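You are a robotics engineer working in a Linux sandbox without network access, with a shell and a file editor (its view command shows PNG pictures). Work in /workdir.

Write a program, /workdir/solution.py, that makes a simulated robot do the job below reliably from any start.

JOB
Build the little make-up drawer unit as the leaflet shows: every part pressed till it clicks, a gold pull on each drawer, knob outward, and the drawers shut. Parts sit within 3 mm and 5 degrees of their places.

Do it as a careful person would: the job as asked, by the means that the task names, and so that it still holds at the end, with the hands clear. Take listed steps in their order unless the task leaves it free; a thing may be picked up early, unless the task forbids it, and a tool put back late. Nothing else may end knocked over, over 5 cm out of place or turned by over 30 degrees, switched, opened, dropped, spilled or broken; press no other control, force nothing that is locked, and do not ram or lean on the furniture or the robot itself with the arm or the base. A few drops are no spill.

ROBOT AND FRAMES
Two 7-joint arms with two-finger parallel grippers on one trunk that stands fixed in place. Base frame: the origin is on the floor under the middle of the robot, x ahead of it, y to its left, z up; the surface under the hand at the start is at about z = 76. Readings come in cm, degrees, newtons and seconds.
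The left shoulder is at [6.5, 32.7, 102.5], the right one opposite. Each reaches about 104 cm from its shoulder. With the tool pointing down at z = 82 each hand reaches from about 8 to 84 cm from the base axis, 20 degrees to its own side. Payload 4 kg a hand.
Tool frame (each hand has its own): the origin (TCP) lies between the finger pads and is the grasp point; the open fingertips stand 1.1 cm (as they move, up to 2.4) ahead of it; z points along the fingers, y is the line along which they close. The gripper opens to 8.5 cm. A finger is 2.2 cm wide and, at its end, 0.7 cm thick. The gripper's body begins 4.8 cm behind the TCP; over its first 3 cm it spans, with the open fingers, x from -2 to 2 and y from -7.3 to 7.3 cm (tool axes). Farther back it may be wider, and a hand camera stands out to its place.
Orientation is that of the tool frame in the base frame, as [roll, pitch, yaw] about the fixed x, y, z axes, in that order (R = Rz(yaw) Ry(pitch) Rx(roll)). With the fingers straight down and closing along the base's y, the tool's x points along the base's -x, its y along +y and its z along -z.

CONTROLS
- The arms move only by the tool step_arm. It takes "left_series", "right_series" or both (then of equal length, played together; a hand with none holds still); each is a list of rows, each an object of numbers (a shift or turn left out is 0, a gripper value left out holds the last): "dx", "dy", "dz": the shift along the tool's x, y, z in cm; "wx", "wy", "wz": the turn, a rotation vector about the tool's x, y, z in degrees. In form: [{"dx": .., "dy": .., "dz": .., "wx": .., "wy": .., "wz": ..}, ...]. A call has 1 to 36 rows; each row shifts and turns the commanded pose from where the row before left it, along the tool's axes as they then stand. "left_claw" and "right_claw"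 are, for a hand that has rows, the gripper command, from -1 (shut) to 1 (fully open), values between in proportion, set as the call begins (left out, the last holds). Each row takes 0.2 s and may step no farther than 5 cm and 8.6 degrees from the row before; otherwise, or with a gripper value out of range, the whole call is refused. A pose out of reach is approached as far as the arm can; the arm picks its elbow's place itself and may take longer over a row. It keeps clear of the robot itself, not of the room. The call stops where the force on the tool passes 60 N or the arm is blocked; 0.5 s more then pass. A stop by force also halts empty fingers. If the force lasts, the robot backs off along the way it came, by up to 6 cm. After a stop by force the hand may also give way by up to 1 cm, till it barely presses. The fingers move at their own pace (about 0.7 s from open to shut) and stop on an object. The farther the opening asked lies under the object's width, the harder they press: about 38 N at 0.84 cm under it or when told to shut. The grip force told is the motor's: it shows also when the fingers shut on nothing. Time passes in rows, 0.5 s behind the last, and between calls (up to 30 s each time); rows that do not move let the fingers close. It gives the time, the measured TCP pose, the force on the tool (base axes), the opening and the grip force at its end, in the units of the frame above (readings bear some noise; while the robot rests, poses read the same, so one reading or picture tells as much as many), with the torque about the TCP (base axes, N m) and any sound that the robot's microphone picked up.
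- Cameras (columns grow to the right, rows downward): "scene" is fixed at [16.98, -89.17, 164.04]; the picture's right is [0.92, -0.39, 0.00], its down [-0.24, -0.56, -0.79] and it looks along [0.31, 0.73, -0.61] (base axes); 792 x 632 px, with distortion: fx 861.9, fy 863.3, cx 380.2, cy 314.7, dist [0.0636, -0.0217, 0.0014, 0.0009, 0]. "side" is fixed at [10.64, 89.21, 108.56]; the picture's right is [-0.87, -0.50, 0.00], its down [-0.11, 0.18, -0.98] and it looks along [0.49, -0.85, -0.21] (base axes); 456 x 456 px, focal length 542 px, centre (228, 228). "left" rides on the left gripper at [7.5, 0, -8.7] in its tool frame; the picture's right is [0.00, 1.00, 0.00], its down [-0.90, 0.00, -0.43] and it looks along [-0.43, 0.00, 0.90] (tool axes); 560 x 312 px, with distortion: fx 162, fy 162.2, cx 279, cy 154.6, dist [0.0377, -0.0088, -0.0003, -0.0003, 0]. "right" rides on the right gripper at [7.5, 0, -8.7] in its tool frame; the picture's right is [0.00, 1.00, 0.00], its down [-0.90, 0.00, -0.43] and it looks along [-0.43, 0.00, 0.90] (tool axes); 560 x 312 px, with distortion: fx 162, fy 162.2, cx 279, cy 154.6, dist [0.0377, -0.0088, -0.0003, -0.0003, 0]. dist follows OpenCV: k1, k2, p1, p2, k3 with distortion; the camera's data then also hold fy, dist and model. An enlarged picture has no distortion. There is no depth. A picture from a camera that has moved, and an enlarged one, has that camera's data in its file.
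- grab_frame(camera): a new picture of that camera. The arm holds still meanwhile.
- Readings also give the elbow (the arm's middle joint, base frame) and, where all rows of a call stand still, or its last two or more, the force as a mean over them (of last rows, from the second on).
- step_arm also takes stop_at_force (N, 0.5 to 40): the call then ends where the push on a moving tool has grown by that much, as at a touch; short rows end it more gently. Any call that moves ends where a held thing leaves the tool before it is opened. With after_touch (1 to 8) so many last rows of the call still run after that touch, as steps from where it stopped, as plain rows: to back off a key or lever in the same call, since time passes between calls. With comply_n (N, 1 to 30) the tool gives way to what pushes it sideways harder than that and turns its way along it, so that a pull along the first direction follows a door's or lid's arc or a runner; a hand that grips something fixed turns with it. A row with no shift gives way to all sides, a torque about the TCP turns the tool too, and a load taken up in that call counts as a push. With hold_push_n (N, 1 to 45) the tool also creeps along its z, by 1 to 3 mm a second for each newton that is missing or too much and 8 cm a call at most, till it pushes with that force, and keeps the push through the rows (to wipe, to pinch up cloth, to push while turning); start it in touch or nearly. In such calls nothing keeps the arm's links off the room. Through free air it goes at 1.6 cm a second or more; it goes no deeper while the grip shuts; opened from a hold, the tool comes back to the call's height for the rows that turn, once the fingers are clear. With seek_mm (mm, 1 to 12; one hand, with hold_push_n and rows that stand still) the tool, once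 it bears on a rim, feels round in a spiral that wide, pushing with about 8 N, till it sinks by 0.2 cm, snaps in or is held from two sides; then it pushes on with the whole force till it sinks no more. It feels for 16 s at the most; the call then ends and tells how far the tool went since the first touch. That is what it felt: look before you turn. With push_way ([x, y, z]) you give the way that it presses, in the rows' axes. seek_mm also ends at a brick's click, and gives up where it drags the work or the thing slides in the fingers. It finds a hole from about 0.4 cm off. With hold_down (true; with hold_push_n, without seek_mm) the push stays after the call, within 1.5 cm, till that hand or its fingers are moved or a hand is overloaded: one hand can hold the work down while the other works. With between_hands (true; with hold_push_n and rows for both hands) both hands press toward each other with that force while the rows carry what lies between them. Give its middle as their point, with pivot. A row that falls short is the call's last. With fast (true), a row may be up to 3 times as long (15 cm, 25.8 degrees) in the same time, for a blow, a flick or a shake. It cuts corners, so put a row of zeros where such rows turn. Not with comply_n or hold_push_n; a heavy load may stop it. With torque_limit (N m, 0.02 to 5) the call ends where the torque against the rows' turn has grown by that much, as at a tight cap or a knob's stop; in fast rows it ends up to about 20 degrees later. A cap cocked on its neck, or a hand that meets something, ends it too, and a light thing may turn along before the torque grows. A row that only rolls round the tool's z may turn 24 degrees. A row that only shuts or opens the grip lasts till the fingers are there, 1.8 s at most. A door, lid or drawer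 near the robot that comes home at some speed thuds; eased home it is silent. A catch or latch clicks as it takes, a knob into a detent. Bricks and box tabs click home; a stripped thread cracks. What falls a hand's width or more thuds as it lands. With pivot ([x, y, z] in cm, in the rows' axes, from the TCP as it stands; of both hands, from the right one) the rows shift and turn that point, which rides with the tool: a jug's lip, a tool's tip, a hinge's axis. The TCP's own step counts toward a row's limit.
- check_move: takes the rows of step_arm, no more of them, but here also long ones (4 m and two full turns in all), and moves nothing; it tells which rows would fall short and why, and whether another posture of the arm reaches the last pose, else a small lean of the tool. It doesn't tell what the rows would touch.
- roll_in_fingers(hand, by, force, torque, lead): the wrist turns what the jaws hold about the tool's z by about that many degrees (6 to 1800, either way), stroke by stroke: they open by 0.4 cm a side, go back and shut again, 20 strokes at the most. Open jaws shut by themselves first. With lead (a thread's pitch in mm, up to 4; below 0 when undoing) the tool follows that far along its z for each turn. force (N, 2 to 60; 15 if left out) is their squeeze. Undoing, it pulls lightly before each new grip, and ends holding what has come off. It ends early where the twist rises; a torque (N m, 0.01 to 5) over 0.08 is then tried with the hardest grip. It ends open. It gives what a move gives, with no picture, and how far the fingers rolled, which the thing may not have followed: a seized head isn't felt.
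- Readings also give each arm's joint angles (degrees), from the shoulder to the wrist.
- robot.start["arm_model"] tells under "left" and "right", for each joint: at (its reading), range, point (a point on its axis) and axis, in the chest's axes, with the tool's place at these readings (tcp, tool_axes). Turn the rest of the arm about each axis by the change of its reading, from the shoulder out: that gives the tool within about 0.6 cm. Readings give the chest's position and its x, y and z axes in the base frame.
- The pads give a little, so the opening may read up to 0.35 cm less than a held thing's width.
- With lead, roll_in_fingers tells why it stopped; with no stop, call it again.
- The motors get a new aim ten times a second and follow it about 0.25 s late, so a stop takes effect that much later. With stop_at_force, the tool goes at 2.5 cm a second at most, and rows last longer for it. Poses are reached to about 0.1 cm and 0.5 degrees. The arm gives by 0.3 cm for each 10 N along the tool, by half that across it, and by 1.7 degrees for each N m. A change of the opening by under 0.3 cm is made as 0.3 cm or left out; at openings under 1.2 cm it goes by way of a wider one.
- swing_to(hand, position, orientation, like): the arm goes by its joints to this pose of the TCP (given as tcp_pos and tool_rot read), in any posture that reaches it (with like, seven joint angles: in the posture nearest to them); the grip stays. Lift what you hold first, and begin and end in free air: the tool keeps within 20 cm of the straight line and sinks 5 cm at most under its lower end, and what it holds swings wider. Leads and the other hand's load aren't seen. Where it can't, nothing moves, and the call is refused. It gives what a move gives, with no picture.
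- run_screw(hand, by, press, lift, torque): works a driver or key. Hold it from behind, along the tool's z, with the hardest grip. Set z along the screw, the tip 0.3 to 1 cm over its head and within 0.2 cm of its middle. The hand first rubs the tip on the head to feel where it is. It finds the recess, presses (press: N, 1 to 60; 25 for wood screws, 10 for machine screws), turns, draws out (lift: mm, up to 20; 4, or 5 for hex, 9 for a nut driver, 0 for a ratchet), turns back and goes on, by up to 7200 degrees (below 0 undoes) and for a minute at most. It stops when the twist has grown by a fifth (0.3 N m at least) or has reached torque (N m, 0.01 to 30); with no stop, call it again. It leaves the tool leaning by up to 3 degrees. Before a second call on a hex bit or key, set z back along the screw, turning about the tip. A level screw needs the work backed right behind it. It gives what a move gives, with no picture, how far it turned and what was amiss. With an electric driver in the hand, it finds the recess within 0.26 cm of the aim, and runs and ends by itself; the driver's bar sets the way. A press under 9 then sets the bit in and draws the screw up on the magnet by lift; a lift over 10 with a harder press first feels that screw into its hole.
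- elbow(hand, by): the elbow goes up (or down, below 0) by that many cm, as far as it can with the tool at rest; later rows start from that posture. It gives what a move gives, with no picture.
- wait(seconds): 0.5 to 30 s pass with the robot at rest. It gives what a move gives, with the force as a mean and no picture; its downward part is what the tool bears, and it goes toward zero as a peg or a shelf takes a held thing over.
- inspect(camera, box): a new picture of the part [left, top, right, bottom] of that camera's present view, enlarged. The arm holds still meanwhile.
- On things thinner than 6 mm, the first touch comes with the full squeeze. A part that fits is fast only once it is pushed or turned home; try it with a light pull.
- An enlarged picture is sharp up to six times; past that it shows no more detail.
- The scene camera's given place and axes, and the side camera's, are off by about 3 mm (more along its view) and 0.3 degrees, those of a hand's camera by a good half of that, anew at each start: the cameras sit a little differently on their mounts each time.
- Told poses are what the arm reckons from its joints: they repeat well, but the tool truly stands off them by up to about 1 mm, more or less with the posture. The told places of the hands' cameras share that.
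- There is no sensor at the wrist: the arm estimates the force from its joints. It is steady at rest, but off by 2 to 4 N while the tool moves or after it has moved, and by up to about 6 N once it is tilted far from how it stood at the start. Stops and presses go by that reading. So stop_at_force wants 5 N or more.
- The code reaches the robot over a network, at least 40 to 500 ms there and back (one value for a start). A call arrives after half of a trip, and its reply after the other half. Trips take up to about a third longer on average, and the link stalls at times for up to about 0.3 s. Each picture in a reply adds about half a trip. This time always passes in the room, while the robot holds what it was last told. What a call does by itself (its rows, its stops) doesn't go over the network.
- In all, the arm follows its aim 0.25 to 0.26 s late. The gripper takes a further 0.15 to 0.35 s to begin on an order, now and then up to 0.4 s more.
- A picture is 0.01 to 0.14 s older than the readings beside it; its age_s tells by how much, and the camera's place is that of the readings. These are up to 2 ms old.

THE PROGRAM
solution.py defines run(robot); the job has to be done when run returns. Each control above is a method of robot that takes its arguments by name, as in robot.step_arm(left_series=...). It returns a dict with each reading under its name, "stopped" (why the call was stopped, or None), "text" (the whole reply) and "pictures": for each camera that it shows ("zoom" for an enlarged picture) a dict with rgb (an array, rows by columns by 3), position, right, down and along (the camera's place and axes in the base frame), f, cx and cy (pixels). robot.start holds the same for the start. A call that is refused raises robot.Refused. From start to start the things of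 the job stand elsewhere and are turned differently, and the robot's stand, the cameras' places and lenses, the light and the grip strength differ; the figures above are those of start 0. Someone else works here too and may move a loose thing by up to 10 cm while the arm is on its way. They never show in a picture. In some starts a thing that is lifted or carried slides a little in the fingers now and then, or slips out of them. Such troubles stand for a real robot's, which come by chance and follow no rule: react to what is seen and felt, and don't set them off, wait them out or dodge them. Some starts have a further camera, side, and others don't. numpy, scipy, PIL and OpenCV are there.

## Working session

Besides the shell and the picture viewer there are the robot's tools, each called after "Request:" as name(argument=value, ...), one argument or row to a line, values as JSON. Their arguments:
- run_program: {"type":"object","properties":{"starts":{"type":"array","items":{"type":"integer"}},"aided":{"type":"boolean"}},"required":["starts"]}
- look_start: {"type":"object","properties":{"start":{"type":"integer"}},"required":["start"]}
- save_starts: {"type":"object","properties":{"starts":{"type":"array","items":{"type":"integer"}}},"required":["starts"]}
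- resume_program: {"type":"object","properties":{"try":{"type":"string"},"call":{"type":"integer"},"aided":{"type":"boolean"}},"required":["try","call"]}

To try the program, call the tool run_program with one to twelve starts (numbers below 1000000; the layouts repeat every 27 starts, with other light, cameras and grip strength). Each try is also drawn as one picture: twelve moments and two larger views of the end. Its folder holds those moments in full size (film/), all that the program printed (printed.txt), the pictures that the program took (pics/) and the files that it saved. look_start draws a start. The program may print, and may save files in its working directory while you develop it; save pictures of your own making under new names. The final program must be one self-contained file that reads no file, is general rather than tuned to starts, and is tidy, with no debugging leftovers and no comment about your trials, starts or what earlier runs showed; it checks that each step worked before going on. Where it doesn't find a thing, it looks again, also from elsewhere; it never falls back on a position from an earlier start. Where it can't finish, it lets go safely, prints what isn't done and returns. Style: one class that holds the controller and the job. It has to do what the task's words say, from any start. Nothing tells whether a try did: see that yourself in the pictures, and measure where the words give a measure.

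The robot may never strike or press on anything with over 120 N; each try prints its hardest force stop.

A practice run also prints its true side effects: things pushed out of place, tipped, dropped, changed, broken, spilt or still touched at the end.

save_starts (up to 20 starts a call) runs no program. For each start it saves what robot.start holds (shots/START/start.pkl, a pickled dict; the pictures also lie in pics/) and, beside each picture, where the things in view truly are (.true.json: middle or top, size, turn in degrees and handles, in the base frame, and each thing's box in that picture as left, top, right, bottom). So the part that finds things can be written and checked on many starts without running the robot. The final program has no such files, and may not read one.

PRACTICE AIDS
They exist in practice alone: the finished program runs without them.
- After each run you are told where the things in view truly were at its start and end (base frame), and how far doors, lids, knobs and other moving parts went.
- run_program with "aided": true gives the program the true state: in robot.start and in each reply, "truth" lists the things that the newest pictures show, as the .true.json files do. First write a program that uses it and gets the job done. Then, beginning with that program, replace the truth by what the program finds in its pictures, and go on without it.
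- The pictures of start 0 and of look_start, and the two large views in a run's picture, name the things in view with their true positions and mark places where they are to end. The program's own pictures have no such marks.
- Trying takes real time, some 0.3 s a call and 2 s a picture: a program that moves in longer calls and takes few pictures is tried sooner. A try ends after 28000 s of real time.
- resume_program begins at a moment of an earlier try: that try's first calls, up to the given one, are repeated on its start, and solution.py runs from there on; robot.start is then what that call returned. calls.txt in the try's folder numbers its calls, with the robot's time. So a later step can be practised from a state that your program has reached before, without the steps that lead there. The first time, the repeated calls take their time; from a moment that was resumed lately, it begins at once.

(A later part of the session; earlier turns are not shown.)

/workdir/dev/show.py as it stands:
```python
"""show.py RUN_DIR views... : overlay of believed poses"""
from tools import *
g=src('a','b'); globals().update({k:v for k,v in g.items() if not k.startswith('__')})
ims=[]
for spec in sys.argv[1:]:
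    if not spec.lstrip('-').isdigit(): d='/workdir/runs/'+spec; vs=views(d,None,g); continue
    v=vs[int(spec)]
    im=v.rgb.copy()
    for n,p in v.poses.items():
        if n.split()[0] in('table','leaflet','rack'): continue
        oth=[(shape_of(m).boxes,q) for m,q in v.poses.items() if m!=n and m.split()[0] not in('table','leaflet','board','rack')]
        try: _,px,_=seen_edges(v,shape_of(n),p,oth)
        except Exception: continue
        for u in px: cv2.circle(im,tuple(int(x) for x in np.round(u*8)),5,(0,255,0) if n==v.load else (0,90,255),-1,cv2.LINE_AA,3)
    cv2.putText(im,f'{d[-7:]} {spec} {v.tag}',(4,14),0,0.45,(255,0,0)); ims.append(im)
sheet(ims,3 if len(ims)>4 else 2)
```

Request:
run_program(
  starts=[16,2,3,4,5,6,7,8,9,10,11,21],
  aided=true,
)

```text
start 16: the program ran to its end; ended at 1027 s after 518 calls; force stops 0; side effects: none; picture: runs/016_start16/film.png
truly, at the start (base frame, cm): pink drawer middle [52.9, 0.4, 78.4], turned 172.0 degrees; pink drawer middle [67.9, 5.5, 78.4], turned -90.0 degrees; pink drawer middle [66.5, 21.9, 78.4], turned 43.0 degrees; ribbed side panel middle [67.7, -42.4, 83.0], turned -90.0 degrees; ribbed side panel middle [67.7, -47.9, 83.0], turned -90.0 degrees; plain back panel middle [69.3, -31.5, 83.0], turned -90.0 degrees; cream top tray middle [53.6, -14.6, 79.5], turned -179.0 degrees; divider middle [55.3, -45.5, 78.6], turned -90.0 degrees; gold drawer pull middle [52.0, 25.1, 77.7], turned -20.0 degrees; gold drawer pull middle [47.0, 14.3, 77.1], turned 90.0 degrees; gold drawer pull middle [56.6, 11.3, 77.7], turned 12.0 degrees; drawer kit board middle [61.5, -12.0, 77.2], turned -90.0 degrees; cream plinth middle [67.6, -12.0, 77.7], turned -90.0 degrees
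truly, at the end (base frame, cm): pink drawer middle [67.5, -11.7, 80.0], turned -89.0 degrees; pink drawer middle [67.5, -11.7, 83.5], turned -89.0 degrees; pink drawer middle [67.5, -11.7, 87.0], turned -89.0 degrees; ribbed side panel middle [67.2, -5.9, 83.6], turned -89.0 degrees; ribbed side panel middle [67.3, -17.4, 83.6], turned -89.0 degrees; plain back panel middle [72.4, -11.6, 83.6], turned -89.0 degrees; cream top tray middle [67.9, -11.7, 91.3], turned -89.0 degrees; divider middle [67.9, -11.7, 91.8], turned -89.0 degrees; gold drawer pull middle [62.3, -11.8, 84.2], turned -89.0 degrees; gold drawer pull middle [62.3, -11.8, 87.7], turned -89.0 degrees; gold drawer pull middle [62.3, -11.7, 80.7], turned -89.0 degrees

start 2: the program ran to its end; ended at 984 s after 576 calls; force stops 0; side effects: none; picture: runs/016_start2/film.png
truly, at the start (base frame, cm): pink drawer middle [60.1, 10.5, 78.4], turned -90.0 degrees; pink drawer middle [72.9, 10.5, 78.4], turned -90.0 degrees; pink drawer middle [69.4, 28.0, 78.4], turned -118.0 degrees; ribbed side panel middle [72.7, -37.4, 83.0], turned -90.0 degrees; ribbed side panel middle [72.7, -42.9, 83.0], turned -90.0 degrees; plain back panel middle [74.3, -26.5, 83.0], turned -90.0 degrees; cream top tray middle [61.1, -26.5, 79.5], turned -90.0 degrees; divider middle [60.3, -40.5, 78.6], turned -90.0 degrees; gold drawer pull middle [55.2, 31.1, 77.7], turned 12.0 degrees; gold drawer pull middle [63.8, -2.2, 77.7], turned 68.0 degrees; gold drawer pull middle [57.3, -1.7, 77.7], turned 136.0 degrees; drawer kit board middle [66.5, -7.0, 77.2], turned -90.0 degrees; cream plinth middle [72.6, -7.0, 77.7], turned -90.0 degrees; drawer kit leaflet middle [89.3, -7.0, 89.3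], turned -90.0 degrees
truly, at the end (base frame, cm): pink drawer middle [72.3, -6.9, 80.0], turned -89.0 degrees; pink drawer middle [72.3, -6.9, 83.5], turned -89.0 degrees; pink drawer middle [72.3, -6.9, 87.0], turned -88.0 degrees; ribbed side panel middle [71.9, -1.1, 83.6], turned -88.0 degrees; ribbed side panel middle [72.3, -12.6, 83.6], turned -88.0 degrees; plain back panel middle [77.2, -6.7, 83.6], turned -88.0 degrees; cream top tray middle [72.7, -6.8, 91.3], turned -88.0 degrees; divider middle [60.1, -40.5, 78.6], turned -90.0 degrees; gold drawer pull middle [67.1, -7.0, 87.7], turned -88.0 degrees; gold drawer pull middle [67.1, -7.0, 84.2], turned -89.0 degrees; gold drawer pull middle [67.1, -7.0, 80.7], turned -88.0 degrees
Stopped: the fingers missed the divider. Not done: divider, shutting the drawers

start 3: the program ran to its end; ended at 1612 s after 848 calls; force stops 0; side effects: none; picture: runs/016_start3/film.png
truly, at the start (base frame, cm): pink drawer middle [59.4, 15.1, 78.4], turned 21.0 degrees; pink drawer middle [72.9, 10.5, 78.4], turned -90.0 degrees; pink drawer middle [73.4, 33.3, 78.4], turned -67.0 degrees; ribbed side panel middle [72.7, -37.4, 83.0], turned -90.0 degrees; ribbed side panel middle [72.7, -42.9, 83.0], turned -90.0 degrees; plain back panel middle [74.3, -26.5, 83.0], turned -90.0 degrees; cream top tray middle [62.8, -25.5, 79.5], turned 163.0 degrees; divider middle [60.3, -40.5, 78.6], turned -90.0 degrees; gold drawer pull middle [62.7, 30.7, 77.7], turned -113.0 degrees; gold drawer pull middle [64.5, 3.2, 77.7], turned 48.0 degrees; gold drawer pull middle [53.4, -2.1, 77.4], turned -131.0 degrees; drawer kit board middle [66.5, -7.0, 77.2], turned -90.0 degrees; cream plinth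 middle [72.6, -7.0, 77.7], turned -90.0 degrees
truly, at the end (base frame, cm): pink drawer middle [72.2, -6.8, 83.5], turned -89.0 degrees; pink drawer middle [72.2, -6.8, 80.0], turned -89.0 degrees; pink drawer middle [60.4, -7.6, 78.4], turned 90.0 degrees; ribbed side panel middle [72.0, -1.0, 83.6], turned -90.0 degrees; ribbed side panel middle [72.1, -12.5, 83.6], turned -89.0 degrees; plain back panel middle [77.2, -6.7, 83.6], turned -89.0 degrees; cream top tray middle [62.9, -25.5, 79.5], turned 163.0 degrees; divider middle [60.4, -40.5, 78.6], turned -90.0 degrees; gold drawer pull middle [67.0, -6.8, 84.2], turned -89.0 degrees; gold drawer pull middle [56.0, 10.8, 77.7], turned -90.0 degrees; gold drawer pull middle [67.0, -6.9, 80.7], turned -89.0 degrees
Stopped: the pull does not go into its seat. Not done: top drawer, top tray, divider, shutting the drawers

start 4: the program ran to its end; ended at 347 s after 144 calls; force stops 0; side effects: none; picture: runs/016_start4/film.png
truly, at the start (base frame, cm): pink drawer middle [48.9, 5.8, 78.4], turned -20.0 degrees; pink drawer middle [62.9, 15.5, 78.4], turned -90.0 degrees; pink drawer middle [61.1, 37.0, 78.4], turned -55.0 degrees; ribbed side panel middle [62.7, -32.4, 83.0], turned -90.0 degrees; ribbed side panel middle [62.7, -37.9, 83.0], turned -90.0 degrees; plain back panel middle [64.3, -21.5, 83.0], turned -90.0 degrees; cream top tray middle [48.6, -19.5, 79.5], turned -73.0 degrees; divider middle [50.3, -35.5, 78.6], turned -90.0 degrees; gold drawer pull middle [45.6, 34.5, 77.7], turned 28.0 degrees; gold drawer pull middle [47.5, 26.9, 77.7], turned -14.0 degrees; gold drawer pull middle [64.3, 25.4, 77.7], turned -88.0 degrees; drawer kit board middle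 [56.5, -2.0, 77.2], turned -90.0 degrees; cream plinth middle [62.6, -2.0, 77.7], turned -90.0 degrees; drawer kit leaflet middle [79.3, -2.0, 89.3], turned -90.0 degrees; eye pencil middle [91.9, -11.8, 83.5], turned -89.0 degrees
truly, at the end (base frame, cm): pink drawer middle [48.9, 5.8, 78.4], turned -20.0 degrees; pink drawer middle [62.9, 15.5, 78.4], turned -90.0 degrees; pink drawer middle [61.1, 37.0, 78.4], turned -55.0 degrees; ribbed side panel middle [62.5, -32.4, 83.0], turned -90.0 degrees; ribbed side panel middle [62.7, -37.9, 83.0], turned -90.0 degrees; plain back panel middle [64.3, -21.5, 83.0], turned -90.0 degrees; cream top tray middle [48.6, -19.5, 79.5], turned -73.0 degrees; divider middle [50.3, -35.5, 78.6], turned -90.0 degrees; gold drawer pull middle [45.6, 34.5, 77.7], turned 28.0 degrees; gold drawer pull middle [47.5, 26.9, 77.7], turned -14.0 degrees; gold drawer pull middle [64.3, 25.4, 77.7], turned -88.0 degrees
Stopped: the fingers missed the side. Not done: left side panel, right side panel, back panel, bottom drawer, middle drawer, top drawer, top tray, divider, shutting the drawers

start 5: the program ran to its end; ended at 868 s after 498 calls; force stops 0; side effects: none; picture: runs/016_start5/film.png
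truly, at the start (base frame, cm): pink drawer middle [56.6, 6.3, 78.4], turned 83.0 degrees; pink drawer middle [70.4, 13.9, 78.4], turned 11.0 degrees; pink drawer middle [69.8, 36.2, 78.4], turned 114.0 degrees; ribbed side panel middle [72.7, -32.4, 83.0], turned -90.0 degrees; ribbed side panel middle [72.7, -37.9, 83.0], turned -90.0 degrees; plain back panel middle [74.3, -21.5, 83.0], turned -90.0 degrees; cream top tray middle [60.9, -18.0, 79.5], turned 81.0 degrees; divider middle [60.3, -35.5, 78.6], turned -90.0 degrees; gold drawer pull middle [55.0, 30.1, 77.7], turned 104.0 degrees; gold drawer pull middle [61.2, 15.7, 77.7], turned -15.0 degrees; gold drawer pull middle [52.7, 37.1, 77.2], turned 103.0 degrees; drawer kit board middle [66.5, -2.0, 77.2], turned -90.0 degrees; cream plinth middle [72.6, -2.0, 77.7], turned -90.0 degrees
truly, at the end (base frame, cm): pink drawer middle [72.4, -1.8, 80.0], turned -89.0 degrees; pink drawer middle [72.5, -1.7, 83.5], turned -89.0 degrees; pink drawer middle [72.5, -1.8, 87.0], turned -89.0 degrees; ribbed side panel middle [72.2, 4.0, 83.6], turned -89.0 degrees; ribbed side panel middle [72.4, -7.5, 83.6], turned -89.0 degrees; plain back panel middle [77.4, -1.7, 83.6], turned -89.0 degrees; cream top tray middle [72.9, -1.7, 91.3], turned -89.0 degrees; divider middle [72.9, -1.7, 91.8], turned -89.0 degrees; gold drawer pull middle [67.3, -1.8, 84.2], turned -89.0 degrees; gold drawer pull middle [67.3, -1.9, 80.7], turned -89.0 degrees; gold drawer pull middle [67.3, -1.9, 87.7], turned -89.0 degrees

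start 6: the program ran to its end; ended at 1038 s after 553 calls; force stops 0; side effects: none; picture: runs/016_start6/film.png
truly, at the start (base frame, cm): pink drawer middle [49.2, 24.1, 78.4], turned -2.0 degrees; pink drawer middle [62.9, 15.5, 78.4], turned -90.0 degrees; pink drawer middle [62.7, 37.1, 78.4], turned 13.0 degrees; ribbed side panel middle [62.7, -32.4, 83.0], turned -90.0 degrees; ribbed side panel middle [62.7, -37.9, 83.0], turned -90.0 degrees; plain back panel middle [64.3, -21.5, 83.0], turned -90.0 degrees; cream top tray middle [53.6, -21.6, 79.5], turned -109.0 degrees; divider middle [50.3, -35.5, 78.6], turned -90.0 degrees; gold drawer pull middle [52.2, 5.3, 77.7], turned -45.0 degrees; gold drawer pull middle [61.2, 27.5, 77.7], turned -77.0 degrees; gold drawer pull middle [52.3, 0.7, 77.7], turned 64.0 degrees; drawer kit board middle [56.5, -2.0, 77.2], turned -90.0 degrees; cream plinth middle [62.6, -2.0, 77.7], turned -90.0 degrees; drawer kit leaflet middle [79.3, -2.0, 89.3], turned -90.0 degrees
truly, at the end (base frame, cm): pink drawer middle [63.1, -2.9, 83.5], turned -92.0 degrees; pink drawer middle [63.1, -2.8, 80.0], turned -92.0 degrees; pink drawer middle [63.1, -2.9, 87.0], turned -92.0 degrees; ribbed side panel middle [63.1, 2.9, 83.6], turned -92.0 degrees; ribbed side panel middle [62.7, -8.6, 83.6], turned -92.0 degrees; plain back panel middle [68.1, -3.1, 83.6], turned -92.0 degrees; cream top tray middle [63.5, -2.9, 91.3], turned -92.0 degrees; divider middle [63.5, -2.9, 91.8], turned -92.0 degrees; gold drawer pull middle [57.9, -2.7, 87.7], turned -92.0 degrees; gold drawer pull middle [57.9, -2.7, 84.2], turned -92.0 degrees; gold drawer pull middle [57.9, -2.6, 80.7], turned -93.0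 degrees

start 7: the program ran to its end; ended at 1349 s after 588 calls; force stops 0; side effects: mini pull1 on the floor; picture: runs/016_start7/film.png
truly, at the start (base frame, cm): pink drawer middle [47.8, 14.0, 78.4], turned -5.0 degrees; pink drawer middle [62.9, 15.5, 78.4], turned -90.0 degrees; pink drawer middle [62.6, 34.8, 78.4], turned 63.0 degrees; ribbed side panel middle [62.7, -32.4, 83.0], turned -90.0 degrees; ribbed side panel middle [62.7, -37.9, 83.0], turned -90.0 degrees; plain back panel middle [64.3, -21.5, 83.0], turned -90.0 degrees; cream top tray middle [54.4, -21.1, 79.5], turned 167.0 degrees; divider middle [50.3, -35.5, 78.6], turned -90.0 degrees; gold drawer pull middle [44.6, 37.4, 77.7], turned 28.0 degrees; gold drawer pull middle [45.8, 29.6, 77.7], turned -28.0 degrees; gold drawer pull middle [49.6, 25.0, 77.7], turned 16.0 degrees; drawer kit board middle [56.5, -2.0, 77.2], turned -90.0 degrees; cream plinth middle [62.6, -2.0, 77.7], turned -90.0 degrees; drawer kit leaflet middle [79.3, -2.0, 89.3], turned -90.0 degrees
truly, at the end (base frame, cm): pink drawer middle [62.3, -1.9, 80.0], turned -90.0 degrees; pink drawer middle [50.3, -1.8, 78.4], turned -91.0 degrees; pink drawer middle [62.6, 34.8, 78.4], turned 63.0 degrees; ribbed side panel middle [62.1, 3.9, 83.6], turned -90.0 degrees; ribbed side panel middle [62.1, -7.6, 83.6], turned -90.0 degrees; plain back panel middle [67.2, -1.9, 83.6], turned -90.0 degrees; cream top tray middle [54.4, -21.1, 79.5], turned 167.0 degrees; divider middle [50.3, -35.5, 78.6], turned -90.0 degrees; gold drawer pull middle [44.6, 37.4, 77.7], turned 28.0 degrees; gold drawer pull middle [-8.0, 69.8, 0.8], turned 145.0 degrees; gold drawer pull middle [57.1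, -1.9, 80.7], turned -91.0 degrees
Stopped: a pull is not to be found. Not done: middle drawer, top drawer, top tray, divider, shutting the drawers

start 8: the program ran to its end; ended at 829 s after 518 calls; force stops 0; side effects: none; picture: runs/016_start8/film.png
truly, at the start (base frame, cm): pink drawer middle [47.1, -0.3, 78.4], turned -108.0 degrees; pink drawer middle [61.0, 19.1, 78.4], turned -95.0 degrees; pink drawer middle [62.5, 33.3, 78.4], turned -56.0 degrees; ribbed side panel middle [62.7, -32.4, 83.0], turned -90.0 degrees; ribbed side panel middle [62.7, -37.9, 83.0], turned -90.0 degrees; plain back panel middle [64.3, -21.5, 83.0], turned -90.0 degrees; cream top tray middle [51.1, -21.5, 79.5], turned -90.0 degrees; divider middle [50.3, -35.5, 78.6], turned -90.0 degrees; gold drawer pull middle [46.8, 19.7, 77.7], turned -147.0 degrees; gold drawer pull middle [52.5, 30.2, 77.7], turned -177.0 degrees; gold drawer pull middle [46.4, 24.6, 77.7], turned 166.0 degrees; drawer kit board middle [56.5, -2.0, 77.2], turned -90.0 degrees; cream plinth middle [62.6, -2.0, 77.7], turned -90.0 degrees; drawer kit leaflet middle [79.3, -2.0, 89.3], turned -90.0 degrees
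truly, at the end (base frame, cm): pink drawer middle [62.2, -1.7, 80.0], turned -89.0 degrees; pink drawer middle [62.2, -1.8, 87.0], turned -89.0 degrees; pink drawer middle [62.2, -1.8, 83.5], turned -89.0 degrees; ribbed side panel middle [61.9, 4.0, 83.6], turned -89.0 degrees; ribbed side panel middle [62.1, -7.5, 83.6], turned -88.0 degrees; plain back panel middle [67.1, -1.6, 83.6], turned -89.0 degrees; cream top tray middle [62.6, -1.7, 91.3], turned -89.0 degrees; divider middle [62.6, -1.7, 91.8], turned -89.0 degrees; gold drawer pull middle [57.0, -1.9, 80.7], turned -89.0 degrees; gold drawer pull middle [57.0, -1.9, 87.7], turned -89.0 degrees; gold drawer pull middle [57.0, -1.9, 84.2], turned -89.0 degrees

start 9: the program ran to its end; ended at 865 s after 507 calls; force stops 0; side effects: none; picture: runs/016_start9/film.png
truly, at the start (base frame, cm): pink drawer middle [56.8, 17.6, 78.4], turned -96.0 degrees; pink drawer middle [72.9, 10.5, 78.4], turned -90.0 degrees; pink drawer middle [75.0, 26.6, 78.4], turned -123.0 degrees; ribbed side panel middle [72.7, -37.4, 83.0], turned -90.0 degrees; ribbed side panel middle [72.7, -42.9, 83.0], turned -90.0 degrees; plain back panel middle [74.3, -26.5, 83.0], turned -90.0 degrees; cream top tray middle [59.7, -27.8, 79.5], turned 18.0 degrees; divider middle [60.3, -40.5, 78.6], turned -90.0 degrees; gold drawer pull middle [59.6, 32.1, 77.7], turned 88.0 degrees; gold drawer pull middle [54.2, 27.0, 77.7], turned 153.0 degrees; gold drawer pull middle [55.4, -0.2, 77.7], turned -32.0 degrees; drawer kit board middle [66.5, -7.0, 77.2], turned -90.0 degrees
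truly, at the end (base frame, cm): pink drawer middle [72.3, -7.0, 83.5], turned -89.0 degrees; pink drawer middle [72.3, -6.9, 80.0], turned -89.0 degrees; pink drawer middle [72.3, -7.0, 87.0], turned -89.0 degrees; ribbed side panel middle [72.0, -1.2, 83.6], turned -89.0 degrees; ribbed side panel middle [72.2, -12.7, 83.6], turned -89.0 degrees; plain back panel middle [77.2, -6.9, 83.6], turned -89.0 degrees; cream top tray middle [72.7, -7.0, 91.3], turned -89.0 degrees; divider middle [72.7, -7.0, 91.8], turned -89.0 degrees; gold drawer pull middle [67.1, -7.1, 87.7], turned -89.0 degrees; gold drawer pull middle [67.1, -7.1, 84.2], turned -89.0 degrees; gold drawer pull middle [67.1, -7.0, 80.7], turned -89.0 degrees

start 10: the program ran to its end; ended at 791 s after 526 calls; force stops 0; side effects: none; picture: runs/016_start10/film.png
truly, at the start (base frame, cm): pink drawer middle [53.4, 18.9, 78.4], turned -169.0 degrees; pink drawer middle [67.9, 15.5, 78.4], turned -90.0 degrees; pink drawer middle [69.8, 37.0, 78.4], turned -16.0 degrees; ribbed side panel middle [67.7, -32.4, 83.0], turned -90.0 degrees; ribbed side panel middle [67.7, -37.9, 83.0], turned -90.0 degrees; plain back panel middle [69.3, -21.5, 83.0], turned -90.0 degrees; cream top tray middle [56.1, -21.5, 79.5], turned -90.0 degrees; divider middle [55.3, -35.5, 78.6], turned -90.0 degrees; gold drawer pull middle [51.6, 34.4, 77.7], turned -7.0 degrees; gold drawer pull middle [60.1, 30.0, 77.7], turned -21.0 degrees; gold drawer pull middle [57.1, 5.4, 77.7], turned 137.0 degrees; drawer kit board middle [61.5, -2.0, 77.2], turned -90.0 degrees; cream plinth middle [67.6, -2.0, 77.7], turned -90.0 degrees
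truly, at the end (base frame, cm): pink drawer middle [67.4, -1.3, 80.0], turned -89.0 degrees; pink drawer middle [67.4, -1.3, 83.5], turned -89.0 degrees; pink drawer middle [67.4, -1.3, 87.0], turned -89.0 degrees; ribbed side panel middle [67.1, 4.5, 83.6], turned -89.0 degrees; ribbed side panel middle [67.2, -7.0, 83.6], turned -89.0 degrees; plain back panel middle [72.3, -1.2, 83.6], turned -89.0 degrees; cream top tray middle [67.8, -1.3, 91.3], turned -89.0 degrees; divider middle [67.8, -1.3, 91.8], turned -89.0 degrees; gold drawer pull middle [62.2, -1.3, 87.7], turned -90.0 degrees; gold drawer pull middle [62.2, -1.3, 84.2], turned -90.0 degrees; gold drawer pull middle [62.2, -1.4, 80.7], turned -90.0 degrees

start 11: the program ran to its end; ended at 1486 s after 705 calls; force stops 0; side effects: none; picture: runs/016_start11/film.png
truly, at the start (base frame, cm): pink drawer middle [51.9, 18.2, 78.4], turned 86.0 degrees; pink drawer middle [67.9, 15.5, 78.4], turned -90.0 degrees; pink drawer middle [58.3, 31.7, 78.4], turned 101.0 degrees; ribbed side panel middle [67.7, -32.3, 83.0], turned -90.0 degrees; ribbed side panel middle [67.7, -37.8, 83.0], turned -90.0 degrees; plain back panel middle [69.3, -21.5, 83.0], turned -90.0 degrees; cream top tray middle [58.9, -20.8, 79.5], turned -94.0 degrees; divider middle [55.3, -35.5, 78.6], turned -90.0 degrees; gold drawer pull middle [50.1, 27.9, 77.7], turned -8.0 degrees; gold drawer pull middle [67.5, 39.6, 77.2], turned 29.0 degrees; gold drawer pull middle [47.8, -2.3, 77.3], turned -18.0 degrees; drawer kit board middle [61.5, -2.0, 77.2], turned -90.0 degrees; cream plinth middle [67.6, -2.0, 77.7], turned -90.0 degrees; drawer kit leaflet middle [84.3, -2.0, 89.3], turned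 -90.0 degrees
truly, at the end (base frame, cm): pink drawer middle [67.5, -1.8, 80.0], turned -89.0 degrees; pink drawer middle [67.5, -1.8, 83.5], turned -89.0 degrees; pink drawer middle [67.5, -2.0, 87.0], turned -89.0 degrees; ribbed side panel middle [67.2, 3.9, 83.6], turned -89.0 degrees; ribbed side panel middle [67.4, -7.6, 83.6], turned -89.0 degrees; plain back panel middle [72.5, -1.8, 83.6], turned -89.0 degrees; cream top tray middle [67.9, -1.9, 91.3], turned -89.0 degrees; divider middle [55.9, -35.5, 78.6], turned -90.0 degrees; gold drawer pull middle [62.3, -1.9, 80.7], turned -90.0 degrees; gold drawer pull middle [62.3, -1.9, 84.2], turned -88.0 degrees; gold drawer pull middle [62.3, -2.1, 87.7], turned -89.0 degrees
Stopped: the divider is not where it was. Not done: divider, shutting the drawers

start 21: the program ran to its end; ended at 1372 s after 617 calls; force stops 0; side effects: none; picture: runs/016_start21/film.png
truly, at the start (base frame, cm): pink drawer middle [57.1, 21.9, 78.4], turned -83.0 degrees; pink drawer middle [72.9, 20.5, 78.4], turned -90.0 degrees; pink drawer middle [70.5, 35.7, 78.4], turned 86.0 degrees; ribbed side panel middle [72.7, -27.4, 83.0], turned -90.0 degrees; ribbed side panel middle [72.7, -32.9, 83.0], turned -90.0 degrees; plain back panel middle [74.3, -16.5, 83.0], turned -90.0 degrees; cream top tray middle [61.1, -16.5, 79.5], turned -90.0 degrees; divider middle [60.3, -30.5, 78.6], turned -90.0 degrees; gold drawer pull middle [56.7, 39.2, 77.7], turned -157.0 degrees; gold drawer pull middle [62.0, 40.7, 77.7], turned -85.0 degrees; gold drawer pull middle [57.6, 5.6, 77.7], turned 56.0 degrees; drawer kit board middle [66.5, 3.0, 77.2], turned -90.0 degrees; cream plinth middle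 [72.6, 3.0, 77.7], turned -90.0 degrees
truly, at the end (base frame, cm): pink drawer middle [72.1, 3.2, 80.0], turned -89.0 degrees; pink drawer middle [60.0, 3.0, 78.4], turned -89.0 degrees; pink drawer middle [70.5, 35.7, 78.4], turned 86.0 degrees; ribbed side panel middle [71.8, 9.0, 83.6], turned -89.0 degrees; ribbed side panel middle [72.1, -2.5, 83.6], turned -88.0 degrees; plain back panel middle [77.1, 3.3, 83.6], turned -89.0 degrees; cream top tray middle [61.1, -16.5, 79.5], turned -90.0 degrees; divider middle [60.3, -30.5, 78.6], turned -90.0 degrees; gold drawer pull middle [14.1, 13.4, 5.7], turned -112.0 degrees; gold drawer pull middle [62.0, 40.7, 77.7], turned -85.0 degrees; gold drawer pull middle [67.0, 3.1, 80.7], turned -88.0 degrees
Stopped: a pull is not to be found. Not done: middle drawer, top drawer, top tray, divider, shutting the drawers
```

```bash
cd /workdir && cat > dev/sum.sh <<'EOF'
#!/bin/bash
# sum.sh RUN : setbacks per start
for d in /workdir/runs/$1_start*; do echo "== ${d##*/} $(grep -c MOUNTED $d/log.txt) mounted; seeks $(grep -c seek_mm $d/log.txt); $(tail -1 $d/log.txt | cut -c1-60)"; grep -nE '^(SETBACK|lost|Traceback|pressed.*False)|thud|left the tool' $d/log.txt | sed -E 's/ p=.*q=\[[^]]*\]//' | cut -c1-${2:-110} | grep -vE 'pressed \[ ?-?[0-9.]+ +-?[0-9.]+ +[0-9]\.[0-9]? *\] False'; done
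EOF
bash dev/sum.sh 016
```

```text
== 016_start10 8 mounted; seeks 1; DONE 57.9
400:lost pull 1
== 016_start11 7 mounted; seeks 1; DONE 153.69
373:lost drawer 2
374:lost pull 3
375:lost pull 1
553:lost drawer 2
580:SETBACK the fingers missed the pull
677:SETBACK a pull is not to be found
912:SETBACK the divider is not where it was
932:SETBACK the divider is not where it was
952:SETBACK the divider is not where it was
972:SETBACK the divider is not where it was
992:SETBACK the divider is not where it was
== 016_start16 8 mounted; seeks 0; DONE 56.84
== 016_start2 7 mounted; seeks 0; DONE 73.54
386:lost pull 1
544:SETBACK the pull is not where it was
742:  #507 r t=831.6 n=5  stopped in row 5 (right hand): the held thing left the tool; the commanded pose is n
743:SETBACK the divider slipped out of the fingers
763:SETBACK the fingers missed the divider
783:SETBACK the fingers missed the divider
803:SETBACK the fingers missed the divider
823:SETBACK the fingers missed the divider
== 016_start21 4 mounted; seeks 1; DONE 221.5
394:  #277 l t=514.1 n=17  stopped in row 16 (left hand): the held thing left the tool; the commanded pose is 
395:SETBACK the pull slipped out of the fingers
396:  #278 l t=516.2 n=4 {'left_claw': -0.17647058823529416}  ['heard: thud']
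495:SETBACK a pull is not to be found
596:SETBACK a pull is not to be found
694:SETBACK a pull is not to be found
794:SETBACK a pull is not to be found
== 016_start3 5 mounted; seeks 21; DONE 104.76
676:SETBACK the pull does not go into its seat
847:SETBACK the pull does not go into its seat
887:SETBACK the pull is not where it was
1054:SETBACK the pull does not go into its seat
1236:SETBACK the pull does not go into its seat
== 016_start4 0 mounted; seeks 0; DONE 32.23
88:  #75 r t=170.5 n=5  stopped in row 5 (right hand): the held thing left the tool; the commanded pose is now
89:SETBACK the side slipped out of the fingers
108:SETBACK the fingers missed the side
127:SETBACK the fingers missed the side
146:SETBACK the fingers missed the side
165:SETBACK the fingers missed the side
== 016_start5 8 mounted; seeks 2; DONE 54.3
== 016_start6 8 mounted; seeks 0; DONE 69.21
459:SETBACK the left hand was stopped on its way (out of reach)
610:SETBACK the left hand was stopped on its way (out of reach)
== 016_start7 4 mounted; seeks 0; DONE 232.39
378:  #264 l t=521.8 n=15  stopped in row 14 (left hand): the held thing left the tool; the commanded pose is 
379:SETBACK the pull slipped out of the fingers
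380:  #265 l t=524.1 n=4 {'left_claw': -0.23529411764705888}  ['heard: thud, thud']
474:SETBACK a pull is not to be found
570:SETBACK a pull is not to be found
666:SETBACK a pull is not to be found
762:SETBACK a pull is not to be found
== 016_start8 8 mounted; seeks 0; DONE 58.28
365:  #254 l t=428.7 n=21  stopped in row 11 (left hand): the held thing left the tool; the commanded pose is 
366:SETBACK the drawer slipped out of the fingers
514:lost drawer 2
== 016_start9 8 mounted; seeks 1; DONE 58.3
```

```bash
cd /workdir && p(){ echo "--- $1"; sed -n "$2p" runs/016_start$1/log.txt | sed -E 's/q=\[[^]]*\]//' | cut -c1-250; }; p 4 80,108; p 2 734,745; p 21 386,397; p 7 370,381; p 8 358,368; p 11 905,913
```

```text
--- 4
examined pull 1 [64.   25.2  77.63  0.    0.    0.  ] [64.21 25.56 77.65  0.11 -0.19  1.97] 0.7777756 [0.57, 0.57, 0.57, 0.56]
PLAN side 1 right 0.78 0.9 [  -0.36   -0.     12.54 -178.46    0.    -23.49]
  #70 l t=158.4 n=16 {'left_claw': -1.0} p=[32.53, 36.01, 105.83] r=[173.0, 18.6, 69.1] F=[0.9, -1.2, 1.1] w=0.0   
  #71 r t=163.0 n=16 {'right_claw': -0.45882352941176474} p=[61.47, -32.21, 93.68] r=[180.0, -15.3, 0.3] F=[-1.5, -0.7, 1.3] w=2.28   
  #72 view 30 r left side panel
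measure side 1 1 [-0.09 -0.19 -0.02 -0.83 -0.41 -0.19] 0.8372093
  #73 r t=166.5 n=8 {'stop_at_force': 12} p=[62.42, -32.28, 89.34] r=[179.3, -15.4, 0.0] F=[-0.6, 1.7, -0.7] w=2.28   
  #74 r t=168.9 n=5 {'right_claw': -1.0} p=[62.43, -32.29, 89.36] r=[179.2, -15.4, 0.1] F=[-0.7, 0.9, -0.3] w=0.48   
  #75 r t=170.5 n=5  p=[62.51, -32.23, 91.96] r=[179.1, -15.4, 0.1] F=[-2.0, 0.3, 0.5] w=0.0  stopped in row 5 (right hand): the held thing left the tool; the commanded pose is now the measured one 
SETBACK the side slipped out of the fingers
  #76 r t=172.5 n=4 {'right_claw': -0.6235294117647059} p=[62.5, -32.23, 91.94] r=[179.1, -15.4, 0.1] F=[-2.1, 0.2, 0.5] w=1.6   
  #77 r t=174.6 n=6  p=[61.29, -32.18, 96.3] r=[179.1, -15.4, 0.1] F=[-0.6, -0.7, 0.3] w=1.6   
  #78 r t=177.6 n=11  p=[47.72, -11.93, 107.86] r=[-180.0, -14.9, -0.1] F=[-0.4, 0.7, 0.7] w=1.6   
  #79 view 31 r left side panel
  #80 r t=181.1 n=10  p=[47.72, -32.91, 107.82] r=[-180.0, -14.9, 0.0] F=[0.2, 2.5, 0.5] w=1.6   
  #81 view 32 r left side panel
  #82 r t=186.2 n=16 {'right_claw': -1.0} p=[32.76, -39.91, 105.81] r=[-172.6, 18.6, -68.3] F=[-0.2, 0.9, 0.5] w=0.0   
  #83 l t=190.3 n=16  p=[47.6, 8.11, 107.77] r=[-179.8, -15.0, 0.4] F=[0.9, 0.1, 1.5] w=0.0   
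  #84 view 33 l left side panel
  #85 l t=193.6 n=10  p=[47.5, 29.09, 107.87] r=[-179.9, -15.0, 0.4] F=[1.3, -2.3, 2.3] w=0.0   
  #86 view 34 l left side panel
PLAN side 1 right 0.78 0.9 [  -0.36   -0.     12.54 -178.46    0.    -23.49]
  #87 l t=202.2 n=16 {'left_claw': -1.0} p=[32.52, 36.05, 105.87] r=[172.7, 18.5, 69.1] F=[1.2, 0.9, 0.6] w=0.0   
  #88 r t=206.8 n=16 {'right_claw': -0.45882352941176474} p=[61.3, -32.15, 96.25] r=[178.9, -15.5, 0.2] F=[-0.4, 1.2, 0.2] w=2.28   
  #89 view 35 r left side panel
measure side 1 1 [-0.41  0.06 -0.01 -0.25 -0.22 -0.08] 0.49331304
  #90 r t=210.3 n=7 {'stop_at_force': 12} p=[62.04, -32.09, 91.92] r=[178.9, -15.5, 0.2] F=[0.2, -0.3, 1.3] w=2.28   
  #91 r t=212.5 n=5 {'right_claw': -1.0} p=[62.03, -32.09, 91.92] r=[178.9, -15.5, 0.2] F=[0.2, -0.2, 1.3] w=0.0   
SETBACK the fingers missed the side
--- 2
  #501 r t=818.9 n=6  p=[71.9, -6.92, 92.75] r=[-179.1, -21.2, 1.3] F=[-1.8, -0.7, 2.1] w=0.0   
  #502 r t=820.7 n=6  p=[70.33, -6.95, 97.36] r=[-179.8, -20.5, 1.6] F=[0.7, 0.2, -2.0] w=0.0   
PLAN divider right 1.86 0.55 [  -2.36   -0.      4.39 -178.46    0.    -23.49]
  #503 r t=824.7 n=15 {'right_claw': -0.6705882352941176} p=[56.88, -40.44, 85.39] r=[-179.9, -15.0, -0.1] F=[-1.2, -0.7, 0.7] w=1.4   
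  #504 view 192 r divider
measure divider 1 [-0.06 -0.02 -0.01  0.01 -0.02 -0.02] 1.0
  #505 r t=827.7 n=8 {'stop_at_force': 12} p=[58.0, -40.54, 81.11] r=[-179.9, -15.0, -0.1] F=[-0.9, 0.1, 2.7] w=1.4   
  #506 r t=830.0 n=5 {'right_claw': -1.0} p=[57.98, -40.51, 81.12] r=[-179.9, -15.0, -0.1] F=[-1.0, 0.6, 3.1] w=0.28   
  #507 r t=831.6 n=5  p=[57.99, -40.49, 83.69] r=[-179.9, -15.0, -0.1] F=[-1.9, 0.4, -0.5] w=0.0  stopped in row 5 (right hand): the held thing left the tool; the commanded pose is now the measured one 
SETBACK the divider slipped out of the fingers
  #508 r t=833.4 n=4 {'right_claw': -0.6705882352941176} p=[57.99, -40.49, 83.69] r=[-179.9, -15.0, -0.1] F=[-2.0, 0.3, -0.8] w=1.4   
  #509 r t=835.0 n=5  p=[56.79, -40.49, 88.01] r=[-179.9, -15.0, -0.1] F=[0.1, -0.5, -0.9] w=1.4   
--- 21
  #271 l t=498.6 n=5  p=[55.45, 2.92, 84.66] r=[179.9, -0.6, -88.7] F=[-1.3, 2.5, 1.1] w=1.4   
PLAN pull 3 left 0.5 0.9 [  -0.85   -0.      1.82 -180.      0.      0.  ]
  #272 l t=502.8 n=14 {'left_claw': -0.0117647058823529} p=[56.14, 39.98, 83.78] r=[-179.7, -0.7, -66.3] F=[-1.4, 1.0, 1.4] w=4.2   
  #273 view 103 l middle drawer
measure pull 3 1 [-0.02 -0.02 -0.04 -0.09  0.07 -0.2 ] 0.96825397
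  #274 l t=506.2 n=7 {'stop_at_force': 12} p=[56.17, 39.96, 79.21] r=[-179.7, -0.7, -66.3] F=[-3.3, 2.1, 1.0] w=4.2   
  #275 l t=508.6 n=5 {'left_claw': -1.0} p=[56.17, 39.91, 79.32] r=[-179.9, -0.5, -66.3] F=[-2.9, -0.7, 4.2] w=2.41   
  #276 l t=510.4 n=5  p=[56.18, 39.93, 81.81] r=[180.0, -0.5, -66.3] F=[-2.2, -0.3, 1.2] w=2.41   
  #277 l t=514.1 n=17  p=[53.8, 2.8, 85.35] r=[179.9, -0.1, 1.4] F=[-1.5, 0.9, 0.3] w=0.0  stopped in row 16 (left hand): the held thing left the tool; the commanded pose is now the measured one 
SETBACK the pull slipped out of the fingers
  #278 l t=516.2 n=4 {'left_claw': -0.17647058823529416} p=[53.81, 2.82, 85.34] r=[179.8, -0.1, 1.3] F=[-1.5, 1.1, 0.3] w=3.47   ['heard: thud']
  #279 l t=518.2 n=6  p=[53.78, 2.81, 89.88] r=[179.8, -0.2, 1.3] F=[-2.5, 2.3, -1.9] w=3.47   
--- 7
  #258 l t=506.3 n=6  p=[45.67, -1.55, 84.74] r=[-179.7, -0.2, -90.5] F=[-0.3, -2.0, -0.6] w=1.39   
PLAN pull 1 left 0.0 0.9 [  -0.     -0.      1.83 -127.28  127.28    0.  ]
  #259 l t=510.4 n=12 {'left_claw': -0.07058823529411762} p=[45.89, 29.82, 84.08] r=[-179.4, -0.9, -28.2] F=[-0.5, -2.6, 0.5] w=4.01   
  #260 view 101 l middle drawer
measure pull 1 1 [-0.04  0.04 -0.04  0.15  0.13  0.1 ] 0.9695507
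  #261 l t=514.1 n=8 {'stop_at_force': 12} p=[45.92, 29.75, 79.47] r=[-179.5, -0.8, -28.3] F=[1.4, -0.7, 2.6] w=4.01   
  #262 l t=516.4 n=5 {'left_claw': -1.0} p=[45.93, 29.75, 79.48] r=[-179.5, -0.9, -28.3] F=[1.2, -1.0, 2.6] w=2.16   
  #263 l t=518.3 n=5  p=[45.93, 29.75, 82.13] r=[-179.5, -0.9, -28.3] F=[-0.1, -1.1, 0.5] w=2.16   
  #264 l t=521.8 n=15  p=[45.09, -1.78, 85.6] r=[-179.9, 0.2, -90.1] F=[-0.2, -1.3, 0.3] w=0.0  stopped in row 14 (left hand): the held thing left the tool; the commanded pose is now the measured one 
SETBACK the pull slipped out of the fingers
  #265 l t=524.1 n=4 {'left_claw': -0.23529411764705888} p=[45.09, -1.77, 85.6] r=[-179.9, 0.1, -90.1] F=[-0.3, -1.3, 0.0] w=3.29   ['heard: thud, thud']
  #266 l t=526.0 n=5  p=[45.09, -1.78, 90.17] r=[-179.9, 0.1, -90.1] F=[0.2, -2.5, 0.2] w=3.29   
--- 8
  #248 r t=411.9 n=16 {'right_claw': -1.0} p=[32.67, -39.91, 105.89] r=[-173.2, 18.8, -68.7] F=[0.7, -1.6, -1.5] w=0.0   
  #249 l t=418.6 n=27 {'left_claw': -0.5058823529411764} p=[56.38, 19.64, 84.86] r=[179.0, 0.2, -95.5] F=[-3.1, 1.3, -0.1] w=2.07   
  #250 view 99 l middle drawer
measure drawer 2 1 [ 0.08  0.   -0.02 -0.1  -0.37 -0.  ] 0.91258967
  #251 l t=421.8 n=7 {'stop_at_force': 12} p=[56.36, 19.65, 80.33] r=[179.5, 0.3, -95.5] F=[-1.3, -0.1, 0.8] w=2.07   
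  #252 l t=424.1 n=5 {'left_claw': -1.0} p=[56.36, 19.65, 80.35] r=[179.6, 0.3, -95.5] F=[-2.5, 0.1, 1.1] w=0.28   
  #253 l t=425.8 n=5  p=[56.33, 19.66, 82.93] r=[179.5, 0.3, -95.5] F=[-2.1, -0.3, -1.7] w=0.28   
  #254 l t=428.7 n=21  p=[50.28, 7.92, 96.43] r=[179.7, 0.4, -92.2] F=[-1.0, 1.2, -0.9] w=0.0  stopped in row 11 (left hand): the held thing left the tool; the commanded pose is now the measured one ['heard: thud']
SETBACK the drawer slipped out of the fingers
  #255 l t=430.6 n=4 {'left_claw': -0.6705882352941176} p=[50.25, 7.9, 96.44] r=[179.6, 0.4, -92.2] F=[-1.8, -0.1, -1.5] w=1.4   
  #256 l t=432.5 n=6  p=[50.25, 7.88, 100.93] r=[179.6, 0.4, -92.2] F=[-1.3, -1.2, -4.2] w=1.4   
--- 11
  #634 view 253 r divider
  #635 view 254 r divider
measure plinth 2 [0.08 0.06 0.   0.04 0.06 0.06] 0.7586691
  #636 view 255 l divider
measure plinth 1 [ 0.38 -0.15  0.01 -0.38 -0.48  0.27] 0.64485097
  #637 view 256 l divider
measure divider 2 [ 0.12  0.01  1.   -0.    2.42 -0.06] 0.3364043
SETBACK the divider is not where it was
  #638 r t=1332.8 n=11  p=[52.67, -11.95, 107.89] r=[179.9, -14.9, 0.0] F=[1.4, -1.0, -0.2] w=0.29   
```

```bash
cd /workdir && p(){ echo "--- $1"; sed -n "$2p" runs/016_start$1/log.txt | cut -c1-250; }; grep -n "examined drawer" runs/016_start3/log.txt | cut -c1-160; p 6 452,461; p 6 604,611; p 11 574,582 | sed -E 's/q=\[[^]]*\]//'; p 11 893,904 | sed -E 's/q=\[[^]]*\]//'; grep -n examined runs/016_start11/log.txt | sed -n '9,40p' | cut -c1-150; cd dev; python3 show.py 016_start11 252 253 254 255 256 016_start3 8 9 10 11
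```

```text
48:examined drawer 3 [72.8  10.4  77.03  0.    0.    0.  ] [72.88 10.45 76.8  -0.31  1.03  0.15] 0.8219138 [0.69]
53:examined drawer 2 [73.2  33.2  77.03  0.    0.   24.  ] [  73.41   33.05   76.79   -3.34  -10.63 -156.56] 0.7278336 [0.65]
58:examined drawer 1 [ 59.4   15.    77.03   0.     0.   -69.  ] [ 59.48  15.04  76.76  -0.1    0.2  111.52] 0.88748044 [0.76]
--- 6
MOUNTED pull 1 [ 0.05 -0.08  0.12 -0.37 -0.07  0.17]
  #314 l t=607.7 n=4 {'left_claw': -0.23529411764705888} p=[45.93, -1.97, 80.97] r=[179.8, 0.8, -92.3] F=[0.0, -0.5, -0.3] w=3.25 q=[-119, -50, -141, 85, -34, 58, 79]  
  #315 l t=609.6 n=5  p=[45.92, -2.07, 85.43] r=[179.8, 0.8, -92.2] F=[1.0, -0.3, -0.9] w=3.25 q=[-119, -46, -140, 83, -31, 63, 77]  
  #316 view 117 l middle drawer
measure drawer 3 1 [ 0.07 -0.01 -0.    0.04 -0.03  0.31] 0.7543815
PLAN drawer 3 left 1.56 0.9 [  -7.31   -0.      3.9  -171.67    0.    -54.13]
  #317 l t=615.4 n=19 {'left_claw': -0.0117647058823529} p=[41.84, -1.85, 84.57] r=[-173.4, -29.8, -15.0] F=[2.4, 0.5, -0.7] w=4.23 q=[-89, -43, -128, 113, -31, 18, -13]  ["left hand out of reach, approached as far as the arm can: row 15 (row 15: the
SETBACK the left hand was stopped on its way (out of reach)
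  #318 l t=617.4 n=4 {'left_claw': -0.17647058823529416} p=[41.84, -1.8, 84.54] r=[-173.3, -29.8, -15.0] F=[2.4, 0.3, -0.7] w=3.53 q=[-89, -43, -128, 113, -31, 18, -13]  
  #319 l t=619.9 n=6  p=[39.55, -1.71, 88.45] r=[-173.3, -29.8, -15.0] F=[2.5, -0.5, -1.7] w=3.53 q=[-84, -38, -125, 114, -17, 23, -26]  
--- 6
  #415 l t=796.0 n=4 {'left_claw': -0.23529411764705888} p=[45.82, -2.04, 80.48] r=[-179.8, 1.1, -92.0] F=[-0.2, -2.0, 0.0] w=3.18 q=[-118, -51, -138, 86, -37, 58, 81]  
  #416 l t=797.8 n=5  p=[45.8, -2.05, 85.04] r=[-179.8, 1.0, -92.0] F=[0.4, -0.7, -0.1] w=3.18 q=[-116, -48, -136, 83, -34, 64, 79]  
  #417 view 158 l top drawer
measure drawer 1 1 [ 0.07 -0.11 -0.01  0.04 -0.01  0.47] 0.75134045
PLAN drawer 1 left 1.52 0.9 [  -7.31   -0.      3.9  -171.67    0.    -54.13]
  #418 l t=803.9 n=19 {'left_claw': -0.0117647058823529} p=[41.76, -1.99, 84.35] r=[-173.0, -29.8, -15.3] F=[2.1, -0.8, -0.9] w=4.2 q=[-89, -44, -128, 113, -30, 18, -14]  ["left hand out of reach, approached as far as the arm can: row 15 (row 15: the
SETBACK the left hand was stopped on its way (out of reach)
  #419 l t=805.9 n=4 {'left_claw': -0.17647058823529416} p=[41.76, -2.0, 84.35] r=[-172.9, -29.8, -15.4] F=[2.2, -0.8, -0.8] w=3.53 q=[-89, -44, -128, 113, -30, 18, -14]  
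--- 11
PLAN pull 3 left 0.52 0.9 [ -1.85   0.    -0.   -69.28  69.28 -69.28]
  #400 l t=840.2 n=20 {'left_claw': -0.19999999999999996} p=[70.73, 31.39, 84.58] r=[-172.5, -1.1, -90.6] F=[0.8, -0.5, 1.0] w=3.4   
  #401 view 158 l top drawer
measure pull 3 1 [ 0.09 -0.02 -0.01 -0.01 -0.02  0.44] 0.53827816
  #402 l t=844.0 n=8 {'stop_at_force': 12} p=[71.37, 31.26, 80.0] r=[-172.2, -0.8, -90.6] F=[-0.7, -0.9, 1.7] w=3.4   
  #403 l t=846.3 n=5 {'left_claw': -1.0} p=[71.38, 31.25, 80.1] r=[-172.2, -0.7, -90.6] F=[-0.1, -0.4, 3.7] w=2.21   
SETBACK the fingers missed the pull
  #404 l t=848.4 n=4 {'left_claw': -0.3647058823529411} p=[71.36, 31.28, 80.03] r=[-172.1, -0.7, -90.6] F=[0.3, -0.1, 1.4] w=2.68   
  #405 l t=850.4 n=5  p=[70.79, 31.37, 84.49] r=[-172.2, -0.7, -90.6] F=[0.7, 0.5, 1.1] w=2.68   
--- 11
creep [-0.36 -0.02 -0.61 -0.44  1.53  0.43]
  #628 r t=1314.4 n=3  p=[67.21, -1.97, 97.32] r=[-179.5, -11.3, 1.1] F=[3.2, -1.6, 7.4] w=0.29   
creep [-0.05  0.04 -0.13 -0.02  0.33 -0.15]
  #629 r t=1315.7 n=2  p=[67.14, -1.93, 96.95] r=[-179.5, -11.0, 0.9] F=[2.1, -2.0, 6.6] w=0.32   
creep [ 0.03 -0.   -0.   -0.03  0.03  0.05]
  #630 r t=1317.0 n=2  p=[67.13, -1.92, 96.79] r=[-179.5, -10.9, 0.9] F=[1.3, -1.5, 7.2] w=0.29   
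creep [ 0.05 -0.01 -0.04 -0.03 -0.07  0.05]
  #631 r t=1318.9 n=5  p=[67.06, -1.92, 96.12] r=[-179.5, -10.9, 1.0] F=[0.2, -0.7, 6.6] w=0.29   
follow [-0.11  0.01  0.01  0.03  0.07  0.05] [ 0.2 -0.7  6.6]
  #632 r t=1323.8 n=20  p=[67.07, -1.87, 95.84] r=[-179.3, -14.2, 0.8] F=[-7.5, -5.0, 26.5] w=0.29   
follow [-0.24  0.07  1.6   0.22  0.38 -0.08] [-7.5 -5.  26.5]
  #633 r t=1326.5 n=9  p=[67.08, -1.89, 99.69] r=[-179.1, -14.2, 0.7] F=[1.1, -1.1, -0.8] w=0.29   
381:examined drawer 2 [67.8 15.6 76.9  0.   0.   0. ] [  67.85   15.56   76.84   -1.48   -0.58 -179.95] 0.84363633 [0.79]
386:examined pull 3 [71.2 30.4 77.7  0.   0.   0. ] [71.61 31.18 78.06 -0.9  82.23 -1.4 ] 0.63361585 [0.5, 0.48, 0.42, 0.39, 0.37]
392:examined pull 1 [ 51.2 -21.2  77.7   0.    0.    0. ] [ 51.17 -21.15  77.67  -1.02  -3.81 -17.12] 0.20061696 [0.15, 0.15, 0.12, 0.12]
398:examined pull 1 [52.6  0.  77.7  0.   0.   0. ] [ 52.64   0.    77.97 -76.61  64.24  76.61] 0.003781082 [0.0, 0.0, 0.0, 0.0, 0.0]
404:examined pull 1 [ 51.2 -30.2  77.7   0.    0.    0. ] [ 51.62 -30.21  78.09  72.59  57.88  60.42] 0.15185574 [0.12, 0.11, 0.1, 0.09, 0.09]
409:examined pull 1 [ 51.2 -39.8  77.7   0.    0.    0. ] [ 50.54 -39.49  77.68   0.18  -2.71 -58.07] 0.11553279 [0.11, 0.1, 0.08, 0.08]
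424:examined pull 1 [67.2 39.8 77.7  0.   0.   0. ] [67.4  39.66 77.18 88.85 16.24 16.67] 0.76002336 [0.61, 0.58, 0.52, 0.49]
559:examined drawer 2 [63.8 31.4 76.9  0.   0.  12. ] [  63.91   31.46   76.88   -0.61   -0.05 -168.71] 0.7259385 [0.64]
598:examined pull 3 [70.8 30.2 77.7  0.   0.   0. ] [71.23 30.69 78.14 67.4  61.65 74.7 ] 0.49792245 [0.49, 0.35, 0.34, 0.27]
604:examined pull 3 [ 51.4 -29.8  77.7   0.    0.    0. ] [ 51.99 -29.22  78.05   5.14  85.77  -6.65] 0.20891179 [0.19, 0.16, 0.11, 0.11, 0.09]
609:examined pull 3 [ 61.6 -31.   77.7   0.    0.    0. ] [  61.33  -31.2    77.97 -108.35   31.74  107.96] 0.14794745 [0.14, 0.12, 0.12, 0.12, 0.1]
614:examined pull 3 [ 51.  -21.   77.7   0.    0.    0. ] [ 50.05 -21.17  77.68   2.85  -1.87 -95.09] 0.2669342 [0.17, 0.16, 0.15, 0.14, 0.13]
629:examined pull 3 [70.4 30.4 77.7  0.   0.   0. ] [71.37 30.95 77.72  2.68 87.53  2.48] 0.45218128 [0.38, 0.34, 0.31, 0.26, 0.2]
635:examined pull 3 [ 51.2 -21.4  77.7   0.    0.    0. ] [ 51.15 -21.6   77.63  -0.53  -2.03   1.96] 0.19359167 [0.19, 0.18, 0.18, 0.1]
640:examined pull 3 [ 51.4 -18.   77.7   0.    0.    0. ] [ 51.14 -18.08  78.06  89.25 -12.78  -7.08] 0.18911894 [0.18, 0.15, 0.13, 0.12, 0.1]
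645:examined pull 3 [ 51.2 -29.6  77.7   0.    0.    0. ] [ 51.87 -29.25  77.98  -7.55 -93.49  -6.54] 0.19371353 [0.19, 0.14, 0.14, 0.13, 0.11]
660:examined pull 3 [71.  30.4 77.7  0.   0.   0. ] [ 71.41  31.45  77.81  64.22 -61.16  66.57] 0.47289357 [0.45, 0.36, 0.33, 0.31]
666:examined pull 3 [ 51.  -40.   77.7   0.    0.    0. ] [ 50.07 -40.61  77.75  70.03 -67.37  67.86] 0.28072247 [0.28, 0.23, 0.21, 0.17, 0.14]
671:examined pull 3 [ 51.  -28.8  77.7   0.    0.    0. ] [ 50.03 -29.27  77.84  72.52 -66.5   65.81] 0.23120227 [0.22, 0.2, 0.19, 0.18, 0.18]
676:examined pull 3 [ 51.  -20.   77.7   0.    0.    0. ] [ 50.96 -20.04  78.08  90.8    0.07  -1.  ] 0.17121524 [0.16, 0.16, 0.14, 0.1, 0.1]
694:examined pull 3 [70.8 30.4 77.7  0.   0.   0. ] [71.62 31.25 77.83 -0.7   1.17 -0.51] 0.7492293 [0.62, 0.59, 0.4, 0.38, 0.35]
```

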